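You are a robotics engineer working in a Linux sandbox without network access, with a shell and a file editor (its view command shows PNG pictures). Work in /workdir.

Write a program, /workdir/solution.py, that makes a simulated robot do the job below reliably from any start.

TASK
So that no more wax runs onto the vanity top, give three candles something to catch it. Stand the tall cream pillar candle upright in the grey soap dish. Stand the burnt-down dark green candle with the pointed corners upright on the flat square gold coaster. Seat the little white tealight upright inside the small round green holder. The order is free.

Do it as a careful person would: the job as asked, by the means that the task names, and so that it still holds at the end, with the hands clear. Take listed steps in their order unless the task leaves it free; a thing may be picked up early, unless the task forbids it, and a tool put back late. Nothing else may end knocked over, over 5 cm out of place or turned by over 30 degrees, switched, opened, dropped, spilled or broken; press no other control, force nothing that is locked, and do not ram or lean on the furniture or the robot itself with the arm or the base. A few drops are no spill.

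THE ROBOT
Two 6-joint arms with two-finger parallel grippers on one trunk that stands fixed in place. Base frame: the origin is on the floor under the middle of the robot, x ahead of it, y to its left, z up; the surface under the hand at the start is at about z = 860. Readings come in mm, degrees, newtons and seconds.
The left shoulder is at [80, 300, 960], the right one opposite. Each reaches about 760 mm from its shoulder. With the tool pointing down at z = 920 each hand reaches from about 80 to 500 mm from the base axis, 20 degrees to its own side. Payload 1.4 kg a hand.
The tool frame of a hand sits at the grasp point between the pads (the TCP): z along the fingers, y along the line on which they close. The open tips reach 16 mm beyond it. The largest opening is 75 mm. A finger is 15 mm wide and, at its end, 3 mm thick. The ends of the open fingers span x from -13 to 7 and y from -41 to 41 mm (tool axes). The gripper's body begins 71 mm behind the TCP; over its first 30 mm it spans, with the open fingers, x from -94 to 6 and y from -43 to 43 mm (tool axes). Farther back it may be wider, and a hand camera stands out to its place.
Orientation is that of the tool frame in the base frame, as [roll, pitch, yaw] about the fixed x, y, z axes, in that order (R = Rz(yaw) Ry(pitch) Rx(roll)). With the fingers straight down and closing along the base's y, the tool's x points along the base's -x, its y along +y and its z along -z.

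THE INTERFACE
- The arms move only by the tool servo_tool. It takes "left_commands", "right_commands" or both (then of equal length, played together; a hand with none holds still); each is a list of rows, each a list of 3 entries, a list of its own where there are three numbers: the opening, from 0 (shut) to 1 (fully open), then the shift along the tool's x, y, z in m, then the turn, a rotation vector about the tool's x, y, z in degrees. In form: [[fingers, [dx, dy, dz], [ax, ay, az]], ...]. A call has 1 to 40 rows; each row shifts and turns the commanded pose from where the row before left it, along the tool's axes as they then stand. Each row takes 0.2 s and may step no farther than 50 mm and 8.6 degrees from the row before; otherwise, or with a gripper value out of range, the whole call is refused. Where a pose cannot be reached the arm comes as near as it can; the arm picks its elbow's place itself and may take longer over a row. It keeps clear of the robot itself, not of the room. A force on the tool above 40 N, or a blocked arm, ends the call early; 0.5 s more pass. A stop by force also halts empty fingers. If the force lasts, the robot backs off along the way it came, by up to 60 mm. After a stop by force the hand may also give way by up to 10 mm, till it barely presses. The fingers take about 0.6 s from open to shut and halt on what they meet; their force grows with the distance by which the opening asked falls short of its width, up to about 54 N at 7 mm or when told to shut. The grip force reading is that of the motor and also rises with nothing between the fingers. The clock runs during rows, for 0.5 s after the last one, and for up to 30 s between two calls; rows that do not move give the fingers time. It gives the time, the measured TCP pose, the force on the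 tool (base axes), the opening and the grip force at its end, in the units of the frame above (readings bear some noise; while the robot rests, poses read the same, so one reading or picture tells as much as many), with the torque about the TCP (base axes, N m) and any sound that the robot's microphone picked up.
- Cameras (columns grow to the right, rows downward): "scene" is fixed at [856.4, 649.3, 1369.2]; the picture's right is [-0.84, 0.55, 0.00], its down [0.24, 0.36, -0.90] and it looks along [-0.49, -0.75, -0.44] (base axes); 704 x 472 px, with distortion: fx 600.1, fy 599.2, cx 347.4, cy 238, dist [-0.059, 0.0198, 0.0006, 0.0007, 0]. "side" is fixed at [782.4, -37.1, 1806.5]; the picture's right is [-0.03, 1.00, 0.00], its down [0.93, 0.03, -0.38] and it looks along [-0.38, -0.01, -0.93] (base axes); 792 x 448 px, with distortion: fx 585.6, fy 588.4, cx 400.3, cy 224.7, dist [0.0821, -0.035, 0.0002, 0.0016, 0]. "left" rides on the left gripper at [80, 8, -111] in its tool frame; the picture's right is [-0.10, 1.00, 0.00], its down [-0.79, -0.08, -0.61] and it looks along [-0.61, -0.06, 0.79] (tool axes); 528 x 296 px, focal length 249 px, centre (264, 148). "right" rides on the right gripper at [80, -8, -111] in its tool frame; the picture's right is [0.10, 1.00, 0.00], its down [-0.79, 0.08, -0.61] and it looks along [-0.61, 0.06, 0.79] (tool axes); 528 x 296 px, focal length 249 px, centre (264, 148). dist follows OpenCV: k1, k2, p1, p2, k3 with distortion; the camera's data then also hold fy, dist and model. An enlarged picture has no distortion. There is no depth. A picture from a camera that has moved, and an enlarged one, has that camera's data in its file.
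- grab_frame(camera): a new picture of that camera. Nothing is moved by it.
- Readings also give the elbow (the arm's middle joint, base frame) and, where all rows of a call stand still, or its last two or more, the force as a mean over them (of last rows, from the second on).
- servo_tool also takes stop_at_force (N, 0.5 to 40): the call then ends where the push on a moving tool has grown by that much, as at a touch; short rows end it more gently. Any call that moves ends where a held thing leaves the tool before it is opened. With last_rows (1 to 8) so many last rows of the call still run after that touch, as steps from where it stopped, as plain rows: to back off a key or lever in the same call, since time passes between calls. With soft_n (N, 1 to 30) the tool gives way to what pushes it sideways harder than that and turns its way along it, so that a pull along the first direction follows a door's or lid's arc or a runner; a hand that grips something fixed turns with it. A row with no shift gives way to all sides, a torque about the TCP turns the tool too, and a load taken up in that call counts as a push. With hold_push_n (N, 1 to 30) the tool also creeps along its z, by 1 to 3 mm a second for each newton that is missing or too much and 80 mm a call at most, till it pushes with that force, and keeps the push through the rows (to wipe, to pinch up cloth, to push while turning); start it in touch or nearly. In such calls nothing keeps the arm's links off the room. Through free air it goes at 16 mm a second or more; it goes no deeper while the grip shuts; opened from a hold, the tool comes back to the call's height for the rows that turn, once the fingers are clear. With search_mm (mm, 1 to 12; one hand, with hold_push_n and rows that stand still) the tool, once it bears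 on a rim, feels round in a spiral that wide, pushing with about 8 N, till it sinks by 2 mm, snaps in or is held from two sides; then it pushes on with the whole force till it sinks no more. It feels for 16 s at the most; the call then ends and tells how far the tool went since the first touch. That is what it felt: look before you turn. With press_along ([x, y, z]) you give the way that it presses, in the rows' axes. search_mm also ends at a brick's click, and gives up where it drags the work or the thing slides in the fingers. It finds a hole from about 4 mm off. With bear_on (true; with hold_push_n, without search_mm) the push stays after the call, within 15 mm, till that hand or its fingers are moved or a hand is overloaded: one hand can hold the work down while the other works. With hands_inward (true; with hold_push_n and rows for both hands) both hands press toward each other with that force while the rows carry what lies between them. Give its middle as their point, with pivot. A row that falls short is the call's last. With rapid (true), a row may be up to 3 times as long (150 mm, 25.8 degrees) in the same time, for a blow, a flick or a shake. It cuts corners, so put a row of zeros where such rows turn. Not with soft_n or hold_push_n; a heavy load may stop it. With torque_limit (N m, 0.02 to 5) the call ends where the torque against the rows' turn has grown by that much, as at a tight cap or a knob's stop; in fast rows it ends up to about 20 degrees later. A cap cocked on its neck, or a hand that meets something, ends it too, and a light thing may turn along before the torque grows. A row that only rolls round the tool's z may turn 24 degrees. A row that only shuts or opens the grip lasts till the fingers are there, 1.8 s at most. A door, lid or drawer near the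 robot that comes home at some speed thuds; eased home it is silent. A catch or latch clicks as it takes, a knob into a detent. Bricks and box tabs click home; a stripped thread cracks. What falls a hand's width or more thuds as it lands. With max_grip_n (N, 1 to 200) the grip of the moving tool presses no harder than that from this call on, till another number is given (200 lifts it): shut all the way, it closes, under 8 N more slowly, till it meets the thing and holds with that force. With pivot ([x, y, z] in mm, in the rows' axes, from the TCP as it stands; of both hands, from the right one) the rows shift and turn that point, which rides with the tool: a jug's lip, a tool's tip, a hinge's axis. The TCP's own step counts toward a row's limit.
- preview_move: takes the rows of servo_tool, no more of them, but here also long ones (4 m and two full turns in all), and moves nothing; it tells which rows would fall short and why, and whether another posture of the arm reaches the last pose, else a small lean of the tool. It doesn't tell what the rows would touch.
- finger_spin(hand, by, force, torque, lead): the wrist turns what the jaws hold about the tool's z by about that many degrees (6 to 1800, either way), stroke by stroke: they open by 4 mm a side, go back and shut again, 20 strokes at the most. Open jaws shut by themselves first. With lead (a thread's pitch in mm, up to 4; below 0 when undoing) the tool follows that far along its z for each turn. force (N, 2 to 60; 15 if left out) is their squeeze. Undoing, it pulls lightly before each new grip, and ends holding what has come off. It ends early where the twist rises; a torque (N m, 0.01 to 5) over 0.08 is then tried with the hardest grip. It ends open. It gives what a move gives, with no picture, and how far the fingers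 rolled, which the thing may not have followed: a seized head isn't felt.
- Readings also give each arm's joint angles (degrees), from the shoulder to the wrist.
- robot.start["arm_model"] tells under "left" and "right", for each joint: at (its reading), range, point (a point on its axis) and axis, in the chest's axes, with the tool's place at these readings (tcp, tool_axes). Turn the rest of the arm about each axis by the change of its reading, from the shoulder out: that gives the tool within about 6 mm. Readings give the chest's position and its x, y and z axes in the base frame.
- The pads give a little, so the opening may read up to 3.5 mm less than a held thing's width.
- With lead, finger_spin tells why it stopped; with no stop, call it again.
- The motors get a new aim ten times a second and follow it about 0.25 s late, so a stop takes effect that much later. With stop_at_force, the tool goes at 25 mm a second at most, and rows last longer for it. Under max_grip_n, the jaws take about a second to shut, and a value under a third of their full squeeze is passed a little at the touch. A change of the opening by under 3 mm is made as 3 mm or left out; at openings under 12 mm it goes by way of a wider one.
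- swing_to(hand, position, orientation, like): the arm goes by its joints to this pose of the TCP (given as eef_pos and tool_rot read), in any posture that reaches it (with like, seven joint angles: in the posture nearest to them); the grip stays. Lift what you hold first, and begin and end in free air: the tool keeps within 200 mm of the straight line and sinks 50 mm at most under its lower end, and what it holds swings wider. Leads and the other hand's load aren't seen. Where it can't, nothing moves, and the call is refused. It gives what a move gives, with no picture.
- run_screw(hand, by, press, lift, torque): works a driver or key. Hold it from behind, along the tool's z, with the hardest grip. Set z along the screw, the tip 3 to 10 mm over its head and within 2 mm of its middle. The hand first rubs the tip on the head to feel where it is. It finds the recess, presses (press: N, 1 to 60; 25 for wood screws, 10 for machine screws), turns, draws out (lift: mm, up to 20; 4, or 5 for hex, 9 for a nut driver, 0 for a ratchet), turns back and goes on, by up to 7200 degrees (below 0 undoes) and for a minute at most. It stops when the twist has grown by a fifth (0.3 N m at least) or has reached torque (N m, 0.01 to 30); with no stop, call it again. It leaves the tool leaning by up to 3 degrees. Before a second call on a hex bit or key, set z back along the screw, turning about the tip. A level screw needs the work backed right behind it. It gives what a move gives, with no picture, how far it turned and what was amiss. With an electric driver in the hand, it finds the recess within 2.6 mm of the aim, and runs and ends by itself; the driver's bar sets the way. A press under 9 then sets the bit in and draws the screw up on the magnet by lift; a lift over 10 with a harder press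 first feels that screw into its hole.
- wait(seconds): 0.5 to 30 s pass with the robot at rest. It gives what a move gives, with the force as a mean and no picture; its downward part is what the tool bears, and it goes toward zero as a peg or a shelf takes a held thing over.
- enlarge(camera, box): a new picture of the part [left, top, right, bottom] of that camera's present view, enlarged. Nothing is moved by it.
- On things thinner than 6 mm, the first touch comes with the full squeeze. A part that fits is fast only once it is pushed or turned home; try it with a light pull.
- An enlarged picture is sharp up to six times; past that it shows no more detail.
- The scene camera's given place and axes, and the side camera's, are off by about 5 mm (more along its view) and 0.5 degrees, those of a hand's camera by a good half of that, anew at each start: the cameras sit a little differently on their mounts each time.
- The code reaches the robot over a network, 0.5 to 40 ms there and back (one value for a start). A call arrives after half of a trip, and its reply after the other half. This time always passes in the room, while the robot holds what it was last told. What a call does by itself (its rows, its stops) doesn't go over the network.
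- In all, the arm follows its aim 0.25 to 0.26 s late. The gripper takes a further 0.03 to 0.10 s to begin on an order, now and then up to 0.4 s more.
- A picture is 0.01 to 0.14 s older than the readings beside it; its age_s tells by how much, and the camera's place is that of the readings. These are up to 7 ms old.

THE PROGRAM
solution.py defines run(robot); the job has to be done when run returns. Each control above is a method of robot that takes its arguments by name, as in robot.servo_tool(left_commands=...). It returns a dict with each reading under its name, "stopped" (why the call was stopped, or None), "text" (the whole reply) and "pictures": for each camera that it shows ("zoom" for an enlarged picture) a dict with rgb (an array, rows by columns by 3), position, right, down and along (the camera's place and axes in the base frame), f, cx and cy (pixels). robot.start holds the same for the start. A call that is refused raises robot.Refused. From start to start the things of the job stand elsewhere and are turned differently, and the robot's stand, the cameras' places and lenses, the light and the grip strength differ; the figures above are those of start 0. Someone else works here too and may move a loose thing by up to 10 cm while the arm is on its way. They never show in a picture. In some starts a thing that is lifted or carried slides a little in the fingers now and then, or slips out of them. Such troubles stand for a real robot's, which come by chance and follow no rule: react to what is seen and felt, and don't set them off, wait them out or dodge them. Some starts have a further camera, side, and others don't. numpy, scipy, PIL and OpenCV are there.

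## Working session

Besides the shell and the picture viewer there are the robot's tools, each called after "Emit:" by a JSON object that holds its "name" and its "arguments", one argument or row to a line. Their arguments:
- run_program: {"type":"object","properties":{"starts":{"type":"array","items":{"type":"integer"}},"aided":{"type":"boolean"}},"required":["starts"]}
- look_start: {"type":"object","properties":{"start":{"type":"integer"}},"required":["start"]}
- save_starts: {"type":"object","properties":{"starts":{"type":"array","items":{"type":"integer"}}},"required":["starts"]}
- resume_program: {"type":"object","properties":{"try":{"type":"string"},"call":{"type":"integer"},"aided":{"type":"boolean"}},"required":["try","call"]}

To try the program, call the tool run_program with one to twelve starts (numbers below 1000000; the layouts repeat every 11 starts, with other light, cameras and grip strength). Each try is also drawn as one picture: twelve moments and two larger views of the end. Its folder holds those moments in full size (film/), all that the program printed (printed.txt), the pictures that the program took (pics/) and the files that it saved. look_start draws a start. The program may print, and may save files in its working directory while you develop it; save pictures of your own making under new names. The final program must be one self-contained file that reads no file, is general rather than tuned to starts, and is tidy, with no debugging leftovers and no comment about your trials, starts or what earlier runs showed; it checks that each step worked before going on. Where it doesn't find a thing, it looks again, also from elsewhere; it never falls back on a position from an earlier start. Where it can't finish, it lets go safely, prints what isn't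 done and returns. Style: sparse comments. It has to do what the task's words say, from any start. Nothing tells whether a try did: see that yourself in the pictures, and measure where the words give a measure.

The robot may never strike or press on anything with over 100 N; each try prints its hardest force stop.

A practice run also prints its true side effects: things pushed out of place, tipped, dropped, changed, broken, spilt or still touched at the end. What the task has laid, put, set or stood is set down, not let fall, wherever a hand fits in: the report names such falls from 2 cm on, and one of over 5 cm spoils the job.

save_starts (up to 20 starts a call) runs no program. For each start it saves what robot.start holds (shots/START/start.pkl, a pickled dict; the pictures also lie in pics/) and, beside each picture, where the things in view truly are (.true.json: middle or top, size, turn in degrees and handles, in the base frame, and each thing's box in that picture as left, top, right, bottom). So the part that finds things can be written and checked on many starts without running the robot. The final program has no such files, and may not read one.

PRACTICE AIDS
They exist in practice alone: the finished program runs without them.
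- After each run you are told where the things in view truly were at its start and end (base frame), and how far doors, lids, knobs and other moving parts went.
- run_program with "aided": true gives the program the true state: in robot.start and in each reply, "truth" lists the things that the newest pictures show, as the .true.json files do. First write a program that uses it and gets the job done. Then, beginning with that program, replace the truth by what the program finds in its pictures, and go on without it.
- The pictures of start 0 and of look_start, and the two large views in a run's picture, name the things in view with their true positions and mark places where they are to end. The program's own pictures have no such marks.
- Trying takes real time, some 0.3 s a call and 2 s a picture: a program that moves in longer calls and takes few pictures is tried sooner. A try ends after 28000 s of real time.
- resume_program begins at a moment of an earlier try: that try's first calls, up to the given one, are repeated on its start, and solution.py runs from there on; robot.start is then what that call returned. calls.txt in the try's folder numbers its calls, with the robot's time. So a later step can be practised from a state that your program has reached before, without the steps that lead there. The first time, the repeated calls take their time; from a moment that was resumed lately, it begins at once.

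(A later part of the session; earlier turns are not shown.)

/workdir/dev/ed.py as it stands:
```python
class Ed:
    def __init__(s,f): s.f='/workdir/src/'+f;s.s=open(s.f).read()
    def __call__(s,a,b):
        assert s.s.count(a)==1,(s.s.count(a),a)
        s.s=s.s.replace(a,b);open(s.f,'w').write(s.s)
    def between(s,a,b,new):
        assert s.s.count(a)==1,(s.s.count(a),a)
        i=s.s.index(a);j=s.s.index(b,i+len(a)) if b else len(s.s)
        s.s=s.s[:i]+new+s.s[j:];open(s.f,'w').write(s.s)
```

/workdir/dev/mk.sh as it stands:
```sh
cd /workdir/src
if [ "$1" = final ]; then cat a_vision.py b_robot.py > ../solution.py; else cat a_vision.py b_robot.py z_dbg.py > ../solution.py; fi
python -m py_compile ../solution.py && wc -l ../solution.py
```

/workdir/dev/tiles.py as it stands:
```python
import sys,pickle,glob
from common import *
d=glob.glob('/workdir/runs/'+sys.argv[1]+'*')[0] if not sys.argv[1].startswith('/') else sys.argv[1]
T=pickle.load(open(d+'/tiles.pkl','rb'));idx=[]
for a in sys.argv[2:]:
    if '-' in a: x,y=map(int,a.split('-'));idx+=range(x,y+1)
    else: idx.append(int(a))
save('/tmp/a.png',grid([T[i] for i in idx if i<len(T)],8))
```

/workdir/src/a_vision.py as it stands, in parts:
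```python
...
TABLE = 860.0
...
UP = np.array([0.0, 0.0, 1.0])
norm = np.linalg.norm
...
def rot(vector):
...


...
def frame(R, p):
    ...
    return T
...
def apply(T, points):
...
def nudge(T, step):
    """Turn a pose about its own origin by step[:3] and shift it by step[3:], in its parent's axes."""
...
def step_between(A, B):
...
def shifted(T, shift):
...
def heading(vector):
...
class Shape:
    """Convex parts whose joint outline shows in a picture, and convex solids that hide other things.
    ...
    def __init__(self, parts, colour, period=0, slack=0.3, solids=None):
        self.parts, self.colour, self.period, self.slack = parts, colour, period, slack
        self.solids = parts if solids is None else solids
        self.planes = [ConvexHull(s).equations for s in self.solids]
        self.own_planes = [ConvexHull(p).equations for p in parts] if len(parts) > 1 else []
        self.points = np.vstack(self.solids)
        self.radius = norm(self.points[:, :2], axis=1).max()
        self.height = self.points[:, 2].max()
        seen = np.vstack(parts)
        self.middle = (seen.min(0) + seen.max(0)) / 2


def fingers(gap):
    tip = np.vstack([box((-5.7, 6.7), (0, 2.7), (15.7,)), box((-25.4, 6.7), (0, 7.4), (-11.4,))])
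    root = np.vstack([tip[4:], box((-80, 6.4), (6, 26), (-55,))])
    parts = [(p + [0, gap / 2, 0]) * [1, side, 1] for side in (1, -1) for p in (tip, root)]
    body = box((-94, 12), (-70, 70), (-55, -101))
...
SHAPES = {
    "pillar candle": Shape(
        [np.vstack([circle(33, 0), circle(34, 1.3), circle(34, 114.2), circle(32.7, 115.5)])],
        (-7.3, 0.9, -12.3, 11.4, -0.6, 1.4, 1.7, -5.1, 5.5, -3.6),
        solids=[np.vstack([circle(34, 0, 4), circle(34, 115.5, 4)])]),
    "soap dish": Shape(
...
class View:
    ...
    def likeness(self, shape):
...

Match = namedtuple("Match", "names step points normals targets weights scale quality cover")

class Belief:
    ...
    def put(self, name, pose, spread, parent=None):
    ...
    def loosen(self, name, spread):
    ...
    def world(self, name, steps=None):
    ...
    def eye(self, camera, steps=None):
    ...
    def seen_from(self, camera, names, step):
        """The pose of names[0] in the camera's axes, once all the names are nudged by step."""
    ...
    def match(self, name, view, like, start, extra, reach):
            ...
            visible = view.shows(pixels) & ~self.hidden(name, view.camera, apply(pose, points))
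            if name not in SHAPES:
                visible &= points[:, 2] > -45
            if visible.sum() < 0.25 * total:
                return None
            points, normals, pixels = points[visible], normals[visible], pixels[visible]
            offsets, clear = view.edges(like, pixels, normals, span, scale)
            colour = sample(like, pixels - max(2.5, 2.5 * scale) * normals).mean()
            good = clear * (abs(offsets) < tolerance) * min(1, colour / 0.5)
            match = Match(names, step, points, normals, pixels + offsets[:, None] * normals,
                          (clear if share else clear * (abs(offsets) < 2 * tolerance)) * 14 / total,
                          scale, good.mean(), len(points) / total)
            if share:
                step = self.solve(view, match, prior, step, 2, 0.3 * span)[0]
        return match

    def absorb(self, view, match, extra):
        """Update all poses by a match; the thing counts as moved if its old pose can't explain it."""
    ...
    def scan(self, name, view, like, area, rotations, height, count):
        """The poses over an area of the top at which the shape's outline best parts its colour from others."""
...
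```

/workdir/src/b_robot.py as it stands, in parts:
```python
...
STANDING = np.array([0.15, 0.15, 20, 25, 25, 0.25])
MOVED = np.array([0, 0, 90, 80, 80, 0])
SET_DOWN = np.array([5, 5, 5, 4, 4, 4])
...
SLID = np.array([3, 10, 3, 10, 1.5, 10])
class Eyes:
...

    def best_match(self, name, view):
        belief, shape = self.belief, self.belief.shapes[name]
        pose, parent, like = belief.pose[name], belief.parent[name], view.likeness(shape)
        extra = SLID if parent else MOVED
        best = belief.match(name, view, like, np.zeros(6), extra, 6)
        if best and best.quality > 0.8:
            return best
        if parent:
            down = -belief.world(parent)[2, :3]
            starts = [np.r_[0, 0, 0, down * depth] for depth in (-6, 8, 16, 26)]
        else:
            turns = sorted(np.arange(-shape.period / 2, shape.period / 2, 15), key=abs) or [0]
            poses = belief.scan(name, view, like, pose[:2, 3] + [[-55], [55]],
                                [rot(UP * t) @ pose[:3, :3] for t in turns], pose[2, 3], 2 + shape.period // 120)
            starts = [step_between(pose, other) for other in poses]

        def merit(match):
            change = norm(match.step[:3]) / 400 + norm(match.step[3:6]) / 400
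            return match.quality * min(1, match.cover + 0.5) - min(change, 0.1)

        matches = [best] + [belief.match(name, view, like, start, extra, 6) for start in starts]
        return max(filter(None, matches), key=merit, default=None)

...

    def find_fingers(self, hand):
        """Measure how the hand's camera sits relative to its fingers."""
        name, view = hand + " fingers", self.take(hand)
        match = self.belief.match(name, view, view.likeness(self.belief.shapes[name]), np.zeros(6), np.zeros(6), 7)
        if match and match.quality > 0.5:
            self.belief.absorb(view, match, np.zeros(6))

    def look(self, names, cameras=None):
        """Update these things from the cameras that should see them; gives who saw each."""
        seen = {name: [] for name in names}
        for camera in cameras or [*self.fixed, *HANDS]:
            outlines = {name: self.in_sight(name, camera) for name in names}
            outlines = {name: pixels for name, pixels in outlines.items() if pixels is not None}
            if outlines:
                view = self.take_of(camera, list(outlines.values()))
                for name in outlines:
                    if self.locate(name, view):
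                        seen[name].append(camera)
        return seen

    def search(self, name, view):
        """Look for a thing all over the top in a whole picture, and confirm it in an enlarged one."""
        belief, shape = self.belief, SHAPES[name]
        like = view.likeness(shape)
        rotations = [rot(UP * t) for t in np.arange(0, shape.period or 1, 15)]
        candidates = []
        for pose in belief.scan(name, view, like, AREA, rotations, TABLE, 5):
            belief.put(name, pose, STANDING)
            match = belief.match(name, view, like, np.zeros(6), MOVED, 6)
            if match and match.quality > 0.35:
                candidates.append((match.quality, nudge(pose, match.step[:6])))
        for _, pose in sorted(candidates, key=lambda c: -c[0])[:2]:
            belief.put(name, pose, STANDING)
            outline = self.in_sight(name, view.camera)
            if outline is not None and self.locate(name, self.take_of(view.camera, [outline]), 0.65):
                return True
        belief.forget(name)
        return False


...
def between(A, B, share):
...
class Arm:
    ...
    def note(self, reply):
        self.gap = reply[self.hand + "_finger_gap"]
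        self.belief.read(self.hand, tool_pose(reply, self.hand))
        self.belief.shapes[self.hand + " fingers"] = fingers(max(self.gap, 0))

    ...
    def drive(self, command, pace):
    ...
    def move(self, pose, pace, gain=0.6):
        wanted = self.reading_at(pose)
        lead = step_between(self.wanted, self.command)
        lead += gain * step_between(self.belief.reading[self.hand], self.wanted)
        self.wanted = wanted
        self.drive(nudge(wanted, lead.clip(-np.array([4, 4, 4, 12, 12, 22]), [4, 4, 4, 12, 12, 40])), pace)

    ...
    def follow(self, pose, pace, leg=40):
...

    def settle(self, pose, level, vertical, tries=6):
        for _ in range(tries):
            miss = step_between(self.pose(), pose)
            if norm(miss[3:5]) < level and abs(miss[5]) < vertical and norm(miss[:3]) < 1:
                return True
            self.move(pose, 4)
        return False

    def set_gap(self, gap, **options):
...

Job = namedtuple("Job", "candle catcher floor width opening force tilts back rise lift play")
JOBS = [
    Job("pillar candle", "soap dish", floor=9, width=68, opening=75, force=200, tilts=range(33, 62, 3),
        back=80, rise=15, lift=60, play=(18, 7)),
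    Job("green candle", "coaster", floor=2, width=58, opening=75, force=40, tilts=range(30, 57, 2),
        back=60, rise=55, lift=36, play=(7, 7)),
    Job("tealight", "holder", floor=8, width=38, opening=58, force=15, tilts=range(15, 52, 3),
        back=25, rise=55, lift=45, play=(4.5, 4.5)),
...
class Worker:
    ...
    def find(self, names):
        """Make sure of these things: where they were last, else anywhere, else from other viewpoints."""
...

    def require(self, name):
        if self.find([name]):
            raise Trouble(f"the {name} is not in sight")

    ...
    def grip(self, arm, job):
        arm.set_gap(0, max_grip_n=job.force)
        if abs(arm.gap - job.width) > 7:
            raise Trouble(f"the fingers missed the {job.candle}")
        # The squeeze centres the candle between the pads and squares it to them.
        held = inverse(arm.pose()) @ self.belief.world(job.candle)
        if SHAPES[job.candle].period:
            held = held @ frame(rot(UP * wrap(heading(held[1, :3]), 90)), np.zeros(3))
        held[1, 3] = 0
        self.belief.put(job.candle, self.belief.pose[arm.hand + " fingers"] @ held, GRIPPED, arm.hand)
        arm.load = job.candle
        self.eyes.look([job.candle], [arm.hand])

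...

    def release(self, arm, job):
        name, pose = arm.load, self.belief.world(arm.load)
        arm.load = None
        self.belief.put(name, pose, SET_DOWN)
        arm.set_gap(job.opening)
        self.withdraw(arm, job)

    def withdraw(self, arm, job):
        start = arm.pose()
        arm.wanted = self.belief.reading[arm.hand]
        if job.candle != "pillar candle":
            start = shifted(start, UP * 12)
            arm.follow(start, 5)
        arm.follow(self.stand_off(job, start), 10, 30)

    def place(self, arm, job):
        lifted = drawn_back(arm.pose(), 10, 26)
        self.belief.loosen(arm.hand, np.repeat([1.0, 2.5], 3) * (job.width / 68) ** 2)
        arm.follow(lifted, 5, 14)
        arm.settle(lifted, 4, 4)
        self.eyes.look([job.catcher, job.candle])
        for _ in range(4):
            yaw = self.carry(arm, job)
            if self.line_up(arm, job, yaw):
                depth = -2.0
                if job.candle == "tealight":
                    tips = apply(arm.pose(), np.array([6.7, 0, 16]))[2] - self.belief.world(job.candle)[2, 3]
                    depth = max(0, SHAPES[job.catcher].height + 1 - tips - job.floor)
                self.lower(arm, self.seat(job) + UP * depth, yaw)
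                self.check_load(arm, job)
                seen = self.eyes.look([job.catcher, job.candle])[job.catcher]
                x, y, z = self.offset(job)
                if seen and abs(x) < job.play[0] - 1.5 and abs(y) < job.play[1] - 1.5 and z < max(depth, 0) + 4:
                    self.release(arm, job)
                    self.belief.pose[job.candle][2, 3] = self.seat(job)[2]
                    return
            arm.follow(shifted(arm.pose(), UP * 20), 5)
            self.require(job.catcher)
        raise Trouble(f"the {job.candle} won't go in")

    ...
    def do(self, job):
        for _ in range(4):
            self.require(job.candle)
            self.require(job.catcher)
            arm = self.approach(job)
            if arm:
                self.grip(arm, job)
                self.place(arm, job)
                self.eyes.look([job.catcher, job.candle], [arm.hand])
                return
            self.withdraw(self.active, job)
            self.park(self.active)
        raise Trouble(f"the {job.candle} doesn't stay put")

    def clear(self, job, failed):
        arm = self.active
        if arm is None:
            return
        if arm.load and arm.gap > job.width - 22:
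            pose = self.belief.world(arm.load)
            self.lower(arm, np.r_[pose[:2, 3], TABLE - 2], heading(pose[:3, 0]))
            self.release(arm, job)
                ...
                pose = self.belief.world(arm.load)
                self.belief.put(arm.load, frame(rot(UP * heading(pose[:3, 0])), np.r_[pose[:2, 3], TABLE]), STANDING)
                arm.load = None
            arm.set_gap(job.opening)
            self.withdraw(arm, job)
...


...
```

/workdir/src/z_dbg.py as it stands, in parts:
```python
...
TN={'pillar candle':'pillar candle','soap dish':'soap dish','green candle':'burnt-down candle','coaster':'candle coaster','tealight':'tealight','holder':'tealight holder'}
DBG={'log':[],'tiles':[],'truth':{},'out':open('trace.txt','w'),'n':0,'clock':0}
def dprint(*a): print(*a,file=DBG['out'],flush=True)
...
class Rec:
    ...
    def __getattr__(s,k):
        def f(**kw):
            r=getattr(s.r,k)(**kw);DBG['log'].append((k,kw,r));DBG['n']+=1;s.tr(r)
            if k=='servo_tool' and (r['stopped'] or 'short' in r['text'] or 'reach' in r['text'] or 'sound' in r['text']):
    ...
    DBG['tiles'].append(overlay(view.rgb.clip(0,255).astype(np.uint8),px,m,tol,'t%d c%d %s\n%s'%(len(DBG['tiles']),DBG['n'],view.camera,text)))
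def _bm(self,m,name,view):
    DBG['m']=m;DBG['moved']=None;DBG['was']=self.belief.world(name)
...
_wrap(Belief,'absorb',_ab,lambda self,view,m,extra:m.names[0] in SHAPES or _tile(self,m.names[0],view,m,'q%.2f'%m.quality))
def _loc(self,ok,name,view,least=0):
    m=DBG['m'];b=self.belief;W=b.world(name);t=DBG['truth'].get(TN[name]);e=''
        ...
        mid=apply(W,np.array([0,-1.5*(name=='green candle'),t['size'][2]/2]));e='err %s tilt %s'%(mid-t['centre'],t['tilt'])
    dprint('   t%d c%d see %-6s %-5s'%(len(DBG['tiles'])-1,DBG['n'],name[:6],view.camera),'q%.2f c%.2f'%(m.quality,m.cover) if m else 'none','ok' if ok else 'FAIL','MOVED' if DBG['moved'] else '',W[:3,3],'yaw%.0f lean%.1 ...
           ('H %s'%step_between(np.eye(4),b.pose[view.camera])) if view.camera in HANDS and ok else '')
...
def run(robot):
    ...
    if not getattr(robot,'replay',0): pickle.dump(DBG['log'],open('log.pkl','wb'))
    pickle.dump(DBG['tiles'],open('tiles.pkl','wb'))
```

```bash
cd /workdir/dev; python - <<'E'
from ed import Ed
v=Ed('a_vision.py');r=Ed('b_robot.py');d=Ed('z_dbg.py')
v('''        self.middle = (seen.min(0) + seen.max(0)) / 2
''','''        self.middle = (seen.min(0) + seen.max(0)) / 2

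    def squeezed(self, axis, share):
        squeeze = np.eye(3) - share * np.outer(axis, axis)
        return Shape([p @ squeeze for p in self.parts], self.colour, self.period, self.slack,
                     [s @ squeeze for s in self.solids])
''')
v(''' * min(1, colour / 0.5)''','')
v("scale quality cover\"","scale quality cover colour\"")
v("scale, good.mean(), len(points) / total)","scale, good.mean(), len(points) / total, colour)")
r.between("    def best_match(","    def find_fingers(",'''    def best_match(self, name, view, expected):
        belief, shape = self.belief, self.belief.shapes[name]
        pose, parent, like = belief.pose[name], belief.parent[name], view.likeness(shape)
        extra = SLID if parent else MOVED

        def match_from(start):
            match = belief.match(name, view, like, start, extra, 6)
            # Edges alone will do for a thing where it is expected, as it may lie in shadow.
            if match and not (expected and norm(match.step[3:6]) < 6):
                return match._replace(quality=match.quality * min(1, match.colour / 0.5))
            return match

        def merit(match):
            change = norm(match.step[:3]) / 400 + norm(match.step[3:6]) / 400
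            return match.quality * min(1, match.cover + 0.5) - min(change, 0.1)

        best = match_from(np.zeros(6))
        if best and best.quality > 0.8:
            return best
        if parent:
            down = -belief.world(parent)[2, :3]
            starts = [np.r_[0, 0, 0, down * depth] for depth in (-6, 8, 16, 26)]
        else:
            turns = sorted(np.arange(-shape.period / 2, shape.period / 2, 15), key=abs) or [0]
            poses = belief.scan(name, view, like, pose[:2, 3] + [[-55], [55]],
                                [rot(UP * t) @ pose[:3, :3] for t in turns], pose[2, 3], 2 + shape.period // 120)
            starts = [step_between(pose, other) for other in poses]
        return max(filter(None, [best, *map(match_from, starts)]), key=merit, default=None)

    def locate(self, name, view, expected=True):
        match = self.best_match(name, view, expected)
        if not match or match.quality < (0.55 if expected else 0.65) or match.quality * match.cover < 0.25:
            return False
        self.belief.absorb(view, match, SLID if self.belief.parent[name] else MOVED)
        return True

''')
r('''        seen = {name: [] for name in names}
''','''        seen = {name: [] for name in names}
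        for name in set(names) & set(self.belief.pose):
            self.belief.loosen(name, 0.1 * SLID if self.belief.parent[name] else 0.005 * MOVED)
''')
r("[outline]), 0.65)","[outline]), False)")
r("if match and match.quality > 0.35:","if match and match.quality > 0.35 and match.colour > 0.3:")
r('''        self.gap = reply[self.hand + "_finger_gap"]
''','''        self.gap, self.squeeze = reply[self.hand + "_finger_gap"], reply[self.hand + "_finger_force"]
''')
r("-np.array([4, 4, 4, 12, 12, 22]), [4, 4, 4, 12, 12, 40]","-np.array([5, 5, 5, 20, 20, 22]), [5, 5, 5, 20, 20, 45]")
r('''    def settle(self''','''    def bear(self, newtons):
        """Lead the command by as much as this weight will pull the hand down and in."""
        out = (self.pose()[:3, 3] - self.base) * [1, 1, 0]
        sag = newtons * (norm(out) / 550) ** 2 * np.r_[0.7 * np.cross(out, UP) / norm(out), 2.6 * out / norm(out) + 6 * UP]
        self.drive(nudge(self.command, sag), 6)

    def settle(self''')
r("if abs(arm.gap - job.width) > 7:","if abs(arm.gap + 0.08 * arm.squeeze - job.width) > 7:")
r('''        arm.load = job.candle
''','''        self.belief.shapes[job.candle] = SHAPES[job.candle].squeezed(held[1, :3], 0.066 * arm.squeeze / job.width)
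        arm.load = job.candle
''')
r.between("    def release(","    def withdraw(",'''    def let_go(self, arm, pose, spread):
        self.belief.put(arm.load, pose, spread)
        self.belief.shapes[arm.load] = SHAPES[arm.load]
        arm.load = None

    def release(self, arm, job):
        for _ in range(3):
            arm.set_gap(job.opening)
            if arm.gap > job.opening - 6:
                break
            # The tips are caught inside a rim.
            arm.set_gap(0)
            arm.follow(shifted(arm.pose(), UP * 4), 2)
        self.let_go(arm, self.belief.world(arm.load), SET_DOWN)
        self.withdraw(arm, job)

''')
r('''                self.belief.put(arm.load, frame(rot(UP * heading(pose[:3, 0])), np.r_[pose[:2, 3], TABLE]), STANDING)
                arm.load = None
''','''                self.let_go(arm, frame(rot(UP * heading(pose[:3, 0])), np.r_[pose[:2, 3], TABLE]), STANDING)
''')
r('''np.repeat([1.0, 2.5], 3) * (job.width / 68) ** 2)
''','''np.repeat([0.25, 0.6], 3) * job.weight)
        arm.bear(job.weight)
''')
r("floor width opening","floor width weight opening")
r("width=68, ","width=68, weight=3.7, ");r("width=58, ","width=61, weight=0.9, ");r("width=38, ","width=38, weight=0.2, ")
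r('''                seen = self.eyes.look([job.catcher, job.candle])[job.catcher]
''','''                seen = self.eyes.look([job.catcher, job.candle])[job.catcher] or job.catcher == "coaster"
''')
r('''            self.require(job.candle)
            self.require(job.catcher)
''','''            self.require(job.catcher, job.candle)
''')
r('''    def require(self, name):
        if self.find([name]):
''','''    def require(self, *names):
        for name in self.find(names):
''')
d("def _bm(self,m,name,view):","def _bm(self,m,name,view,*a):")
d("def _loc(self,ok,name,view,least=0):","def _loc(self,ok,name,view,*a):")
d("'q%.2f c%.2f'%(m.quality,m.cover) if m else 'none','ok'","'q%.2f c%.2f k%.1f'%(m.quality,m.cover,m.colour) if m else 'none','ok'")
d("    dprint('   t%d c%d see","    if ok: DBG['obs'].append(dict(n=DBG['n'],name=name,cam=view.camera,rel=b.seen_from(view.camera,[name],np.zeros(6)),W=W,held=b.parent[name],q=m.quality,cover=m.cover,truth=t,good=apply(np.eye(4),m.points)))\n    dprint('   t%d c%d see")
d("DBG={'log':[],","DBG={'log':[],'obs':[],")
d("DBG['log'].append((k,kw,r));","DBG['log'].append((k,kw,{**r,'pictures':{c:{a:b for a,b in p.items() if a!='rgb'} for c,p in r.get('pictures',{}).items()}}));")
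d("    pickle.dump(DBG['tiles'],open('tiles.pkl','wb'))","    pickle.dump(DBG['obs'],open('obs.pkl','wb'))\n    pickle.dump([cv2.imencode('.jpg',t,[1,92])[1] for t in DBG['tiles']],open('tiles.pkl','wb'))")
E
sed -i 's/grid(\[T\[i\] for/grid([cv2.imdecode(T[i],1) for/' tiles.py; bash mk.sh; rm -rf ../runs/007_start1/pics
```

```text
1175 ../solution.py
```

Emit:
{"name": "run_program", "arguments": {
  "starts": [0,2,3,5],
  "aided": true
}}

```text
start 0: the program ran to its end; ended at 268 s after 319 calls; force stops 0; side effects: none; picture: runs/008_start0/film.png
truly, at the start (base frame, mm): pillar candle middle [652.0, 69.0, 919.0], turned 171.0 degrees; soap dish middle [525.0, 165.0, 872.0], turned 53.0 degrees; burnt-down candle middle [650.0, -132.0, 892.0], turned -90.0 degrees; candle coaster middle [590.0, -270.0, 861.0], turned -90.0 degrees; tealight middle [470.0, -287.0, 868.0], turned 102.0 degrees; tealight holder top [552.0, -81.0, 868.0], turned 137.0 degrees; lighter safety slide middle [490.0, -534.0, 882.0], slid to 0.0 (shut 0.0, open 10.0); tealight holder middle [552.0, -81.0, 873.0], turned 137.0 degrees; candle lighter middle [490.0, -604.0, 870.0], turned -90.0 degrees; face cloth middle [518.0, 548.0, 863.0], its own corners [[425.0, 645.0, 863.0], [419.0, 461.0, 864.0], [605.0, 454.0, 863.0], [610.0, 638.0, 863.0]], 100% lying open; plastic scraper middle [570.0, -535.0, 867.0], turned -90.0 degrees; lighter button middle [490.0, -584.0, 884.0], slid to -0.0 (shut 0.0, open 5.0); small dish middle [705.0, -395.0, 875.0], turned -90.0 degrees; corner cabinet drawer middle [700.0, -555.0, 737.0], slid to 0.0 (shut 0.0, open 615.0); candle snuffer middle [763.0, 90.0, 877.0], turned 88.0 degrees; top vanity drawer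 middle [701.0, -20.0, 742.0], slid to 0.0 (shut 0.0, open 615.0)
truly, at the end (base frame, mm): pillar candle middle [527.0, 164.0, 929.0], turned 176.0 degrees; soap dish middle [525.0, 165.0, 872.0], turned 54.0 degrees; burnt-down candle middle [592.0, -272.0, 894.0], turned -91.0 degrees; candle coaster middle [590.0, -270.0, 861.0], turned -90.0 degrees; tealight middle [552.0, -79.0, 876.0], turned 125.0 degrees; tealight holder top [552.0, -81.0, 868.0], turned 137.0 degrees; lighter safety slide middle [490.0, -534.0, 882.0], slid to 0.0 (shut 0.0, open 10.0); candle lighter middle [490.0, -604.0, 870.0], turned -90.0 degrees; lighter button middle [490.0, -584.0, 884.0], slid to -0.0 (shut 0.0, open 5.0); face cloth middle [518.0, 548.0, 863.0], its own corners [[425.0, 645.0, 863.0], [419.0, 461.0, 864.0], [605.0, 454.0, 863.0], [610.0, 638.0, 863.0]], 100% lying open; plastic scraper middle [570.0, -535.0, 867.0], turned -90.0 degrees; tealight holder middle [552.0, -81.0, 873.0], turned 137.0 degrees
truly, parts that move: lighter safety slide slides from 0 (shut) to 10 (open) mm: 0 at the start, 0 to 0 on the way, 0 at the end; lighter button slides from 0 (shut) to 5 (open) mm: -0 at the start, -0 to -0 on the way, -0 at the end; corner cabinet drawer slides from 0 (shut) to 615 (open) mm: 0 at the start, 0 to 0 on the way, 0 at the end; top vanity drawer slides from 0 (shut) to 615 (open) mm: 0 at the start, 0 to 0 on the way, 0 at the end; spray bottle trigger turns from 0 (shut) to 20 (open) degrees: -0 at the start, -0 to -0 on the way, -0 at the end; second vanity drawer slides from 0 (shut) to 615 (open) mm: 0 at the start, 0 to 0 on the way, 0 at the end; soap pump slides from 0 (shut) to 9 (open) mm: -0 at the start, -0 to -0 on the way, -0 at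 the end
Done: the pillar candle on the soap dish
Done: the green candle on the coaster
Done: the tealight on the holder
calls 319 pics 141 clock 266.5 cpu 75

start 2: the program ran to its end; ended at 429 s after 447 calls; force stops 1, the hardest at 40 N; side effects: none; picture: runs/008_start2/film.png
truly, at the start (base frame, mm): pillar candle middle [617.0, 147.0, 919.0], turned 16.0 degrees; soap dish middle [480.0, 365.0, 872.0], turned 75.0 degrees; burnt-down candle middle [600.0, 18.0, 892.0], turned -90.0 degrees; candle coaster middle [540.0, -120.0, 861.0], turned -90.0 degrees; tealight middle [476.0, -37.0, 868.0], turned 27.0 degrees; tealight holder top [462.0, 138.0, 868.0], turned 155.0 degrees; lighter safety slide middle [440.0, -384.0, 882.0], slid to 0.0 (shut 0.0, open 10.0); candle lighter middle [440.0, -454.0, 870.0], turned -90.0 degrees; lighter button middle [440.0, -434.0, 884.0], slid to -0.0 (shut 0.0, open 5.0); plastic scraper middle [520.0, -385.0, 867.0], turned -90.0 degrees; tealight holder middle [462.0, 138.0, 873.0], turned 155.0 degrees; small dish middle [655.0, -245.0, 875.0], turned -90.0 degrees; corner cabinet drawer middle [650.0, -405.0, 737.0], slid to 0.0 (shut 0.0, open 615.0); candle snuffer middle [713.0, 240.0, 877.0], turned 88.0 degrees; hair dryer middle [716.0, -489.0, 883.0], turned -90.0 degrees; top vanity drawer middle [651.0, 130.0, 742.0], slid to 0.0 (shut 0.0, open 615.0)
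truly, at the end (base frame, mm): pillar candle middle [482.0, 365.0, 929.0], turned 40.0 degrees; soap dish middle [480.0, 365.0, 872.0], turned 75.0 degrees; burnt-down candle middle [542.0, -121.0, 894.0], turned -87.0 degrees; candle coaster middle [540.0, -120.0, 861.0], turned -90.0 degrees; tealight middle [461.0, 137.0, 876.0], turned 44.0 degrees; tealight holder top [462.0, 138.0, 868.0], turned 155.0 degrees; lighter safety slide middle [440.0, -384.0, 882.0], slid to 0.0 (shut 0.0, open 10.0); lighter button middle [440.0, -434.0, 884.0], slid to -0.0 (shut 0.0, open 5.0); candle lighter middle [440.0, -454.0, 870.0], turned -90.0 degrees; plastic scraper middle [520.0, -385.0, 867.0], turned -90.0 degrees; tealight holder middle [462.0, 138.0, 873.0], turned 155.0 degrees; small dish middle [655.0, -245.0, 875.0], turned -90.0 degrees
truly, parts that move: lighter safety slide slides from 0 (shut) to 10 (open) mm: 0 at the start, 0 to 0 on the way, 0 at the end; lighter button slides from 0 (shut) to 5 (open) mm: -0 at the start, -0 to -0 on the way, -0 at the end; corner cabinet drawer slides from 0 (shut) to 615 (open) mm: 0 at the start, 0 to 0 on the way, 0 at the end; top vanity drawer slides from 0 (shut) to 615 (open) mm: 0 at the start, 0 to 0 on the way, 0 at the end; cool shot button slides from 0 (shut) to 4 (open) mm: -0 at the start, -0 to -0 on the way, -0 at the end; hair dryer switch slides from 0 (shut) to 28 (open) mm: 0 at the start, 0 to 0 on the way, 0 at the end; candle warmer switch slides from 0 (shut) to 17 (open) mm: 0 at the start, 0 to 0 on the way, 0 at the end; soap pump slides from 0 (shut) to 9 (open) mm: -0 at the start, -0 to -0 on the way, -0 at the end
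the green candle doesn't stay put
the right arm stopped: stopped in row 3 (right hand): the force on the tool passed its limit at 40 N (the readings are from after the stop); the commanded pose is now the measured one
no hand has room and reach for the tealight
Done: the pillar candle on the soap dish
Done: the green candle on the coaster
Done: the tealight on the holder
calls 447 pics 180 clock 425.2 cpu 118

start 3: the program ran to its end; ended at 236 s after 279 calls; force stops 0; side effects: none; picture: runs/008_start3/film.png
truly, at the start (base frame, mm): pillar candle middle [617.0, 230.0, 919.0], turned 68.0 degrees; soap dish middle [412.0, 340.0, 872.0], turned 60.0 degrees; burnt-down candle middle [600.0, 18.0, 892.0], turned -90.0 degrees; candle coaster middle [540.0, -120.0, 861.0], turned -90.0 degrees; tealight middle [433.0, 9.0, 868.0], turned -47.0 degrees; tealight holder top [410.0, 114.0, 868.0], turned -121.0 degrees; lighter safety slide middle [440.0, -384.0, 882.0], slid to 0.0 (shut 0.0, open 10.0); candle lighter middle [440.0, -454.0, 870.0], turned -90.0 degrees; lighter button middle [440.0, -434.0, 884.0], slid to -0.0 (shut 0.0, open 5.0); plastic scraper middle [520.0, -385.0, 867.0], turned -90.0 degrees; tealight holder middle [410.0, 114.0, 873.0], turned -121.0 degrees; small dish middle [655.0, -245.0, 875.0], turned -90.0 degrees; corner cabinet drawer middle [650.0, -405.0, 737.0], slid to 0.0 (shut 0.0, open 615.0); hair dryer middle [716.0, -489.0, 883.0], turned -90.0 degrees; cool shot button middle [701.0, -508.0, 887.0], slid to -0.0 (shut 0.0, open 4.0); hair dryer switch middle [712.0, -529.0, 907.0], slid to 0.0 (shut 0.0, open 28.0)
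truly, at the end (base frame, mm): pillar candle middle [413.0, 339.0, 929.0], turned 88.0 degrees; soap dish middle [412.0, 340.0, 872.0], turned 60.0 degrees; burnt-down candle middle [543.0, -122.0, 894.0], turned -89.0 degrees; candle coaster middle [540.0, -120.0, 861.0], turned -90.0 degrees; tealight middle [409.0, 113.0, 876.0], turned -36.0 degrees; tealight holder top [410.0, 114.0, 868.0], turned -121.0 degrees; lighter safety slide middle [440.0, -384.0, 882.0], slid to 0.0 (shut 0.0, open 10.0); lighter button middle [440.0, -434.0, 884.0], slid to -0.0 (shut 0.0, open 5.0); candle lighter middle [440.0, -454.0, 870.0], turned -90.0 degrees; tealight holder middle [410.0, 114.0, 873.0], turned -121.0 degrees; plastic scraper middle [520.0, -385.0, 867.0], turned -90.0 degrees; small dish middle [655.0, -245.0, 875.0], turned -90.0 degrees; hair dryer middle [716.0, -489.0, 883.0], turned -90.0 degrees
truly, parts that move: lighter safety slide slides from 0 (shut) to 10 (open) mm: 0 at the start, 0 to 0 on the way, 0 at the end; lighter button slides from 0 (shut) to 5 (open) mm: -0 at the start, -0 to -0 on the way, -0 at the end; corner cabinet drawer slides from 0 (shut) to 615 (open) mm: 0 at the start, 0 to 0 on the way, 0 at the end; cool shot button slides from 0 (shut) to 4 (open) mm: -0 at the start, -0 to -0 on the way, -0 at the end; hair dryer switch slides from 0 (shut) to 28 (open) mm: 0 at the start, 0 to 0 on the way, 0 at the end; top vanity drawer slides from 0 (shut) to 615 (open) mm: 0 at the start, 0 to 0 on the way, 0 at the end; soap pump slides from 0 (shut) to 9 (open) mm: -0 at the start, -0 to -0 on the way, -0 at the end; second vanity drawer slides from 0 (shut) to 615 (open) mm: 0 at the start, 0 to 0 on the way, 0 at the end
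Done: the pillar candle on the soap dish
Done: the green candle on the coaster
Done: the tealight on the holder
calls 279 pics 130 clock 234.6 cpu 73

start 5: the program ran to its end; ended at 267 s after 314 calls; force stops 0; side effects: none; picture: runs/008_start5/film.png
truly, at the start (base frame, mm): pillar candle middle [625.0, 158.0, 919.0], turned -75.0 degrees; soap dish middle [434.0, 319.0, 872.0], turned -9.0 degrees; burnt-down candle middle [600.0, -32.0, 892.0], turned -90.0 degrees; candle coaster middle [540.0, -170.0, 861.0], turned -90.0 degrees; tealight middle [457.0, 69.0, 868.0], turned -150.0 degrees; tealight holder top [378.0, 89.0, 868.0], turned -174.0 degrees; lighter safety slide middle [440.0, -434.0, 882.0], slid to 0.0 (shut 0.0, open 10.0); candle lighter middle [440.0, -504.0, 870.0], turned -90.0 degrees; plastic scraper middle [520.0, -435.0, 867.0], turned -90.0 degrees; lighter button middle [440.0, -484.0, 884.0], slid to -0.0 (shut 0.0, open 5.0); tealight holder middle [378.0, 89.0, 873.0], turned -174.0 degrees; small dish middle [655.0, -295.0, 875.0], turned -90.0 degrees; corner cabinet drawer middle [650.0, -455.0, 737.0], slid to 0.0 (shut 0.0, open 615.0); hair dryer middle [716.0, -539.0, 883.0], turned -90.0 degrees; face cloth middle [468.0, 648.0, 863.0], its own corners [[375.0, 745.0, 863.0], [369.0, 561.0, 864.0], [555.0, 554.0, 863.0], [560.0, 738.0, 863.0]], 100% lying open; bath oil bottle middle [789.0, -291.0, 919.0], turned -125.0 degrees
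truly, at the end (base frame, mm): pillar candle middle [435.0, 319.0, 929.0], turned -60.0 degrees; soap dish middle [434.0, 319.0, 872.0], turned -9.0 degrees; burnt-down candle middle [544.0, -172.0, 894.0], turned -91.0 degrees; candle coaster middle [540.0, -170.0, 861.0], turned -90.0 degrees; tealight middle [379.0, 90.0, 876.0], turned -153.0 degrees; tealight holder top [378.0, 89.0, 868.0], turned -174.0 degrees; candle lighter middle [440.0, -504.0, 870.0], turned -90.0 degrees; lighter button middle [440.0, -484.0, 884.0], slid to -0.0 (shut 0.0, open 5.0); plastic scraper middle [520.0, -435.0, 867.0], turned -90.0 degrees; tealight holder middle [378.0, 89.0, 873.0], turned -174.0 degrees; small dish middle [655.0, -295.0, 875.0], turned -90.0 degrees; face cloth middle [468.0, 648.0, 863.0], its own corners [[375.0, 745.0, 863.0], [369.0, 561.0, 864.0], [555.0, 554.0, 863.0], [560.0, 738.0, 863.0]], 100% lying open; vanity light switch middle [150.0, -735.0, 1175.0], turned to 25.0 degrees (shut -25.0, open 25.0)
truly, parts that move: lighter safety slide slides from 0 (shut) to 10 (open) mm: 0 at the start, 0 to 0 on the way, 0 at the end; lighter button slides from 0 (shut) to 5 (open) mm: -0 at the start, -0 to -0 on the way, -0 at the end; corner cabinet drawer slides from 0 (shut) to 615 (open) mm: 0 at the start, 0 to 0 on the way, 0 at the end; cool shot button slides from 0 (shut) to 4 (open) mm: -0 at the start, -0 to -0 on the way, -0 at the end; vanity light switch turns from -25 (shut) to 25 (open) degrees: 25 at the start, 25 to 25 on the way, 25 at the end; top vanity drawer slides from 0 (shut) to 615 (open) mm: 0 at the start, 0 to 0 on the way, 0 at the end; spray bottle trigger turns from 0 (shut) to 20 (open) degrees: -0 at the start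, -0 to -0 on the way, -0 at the end; soap pump slides from 0 (shut) to 9 (open) mm: -0 at the start, -0 to -0 on the way, -0 at the end
the left arm stopped: stopped in row 1 (left hand): the held thing left the tool; the commanded pose is now the measured one
Done: the pillar candle on the soap dish
Done: the green candle on the coaster
Done: the tealight on the holder
calls 314 pics 139 clock 265.7 cpu 73
```

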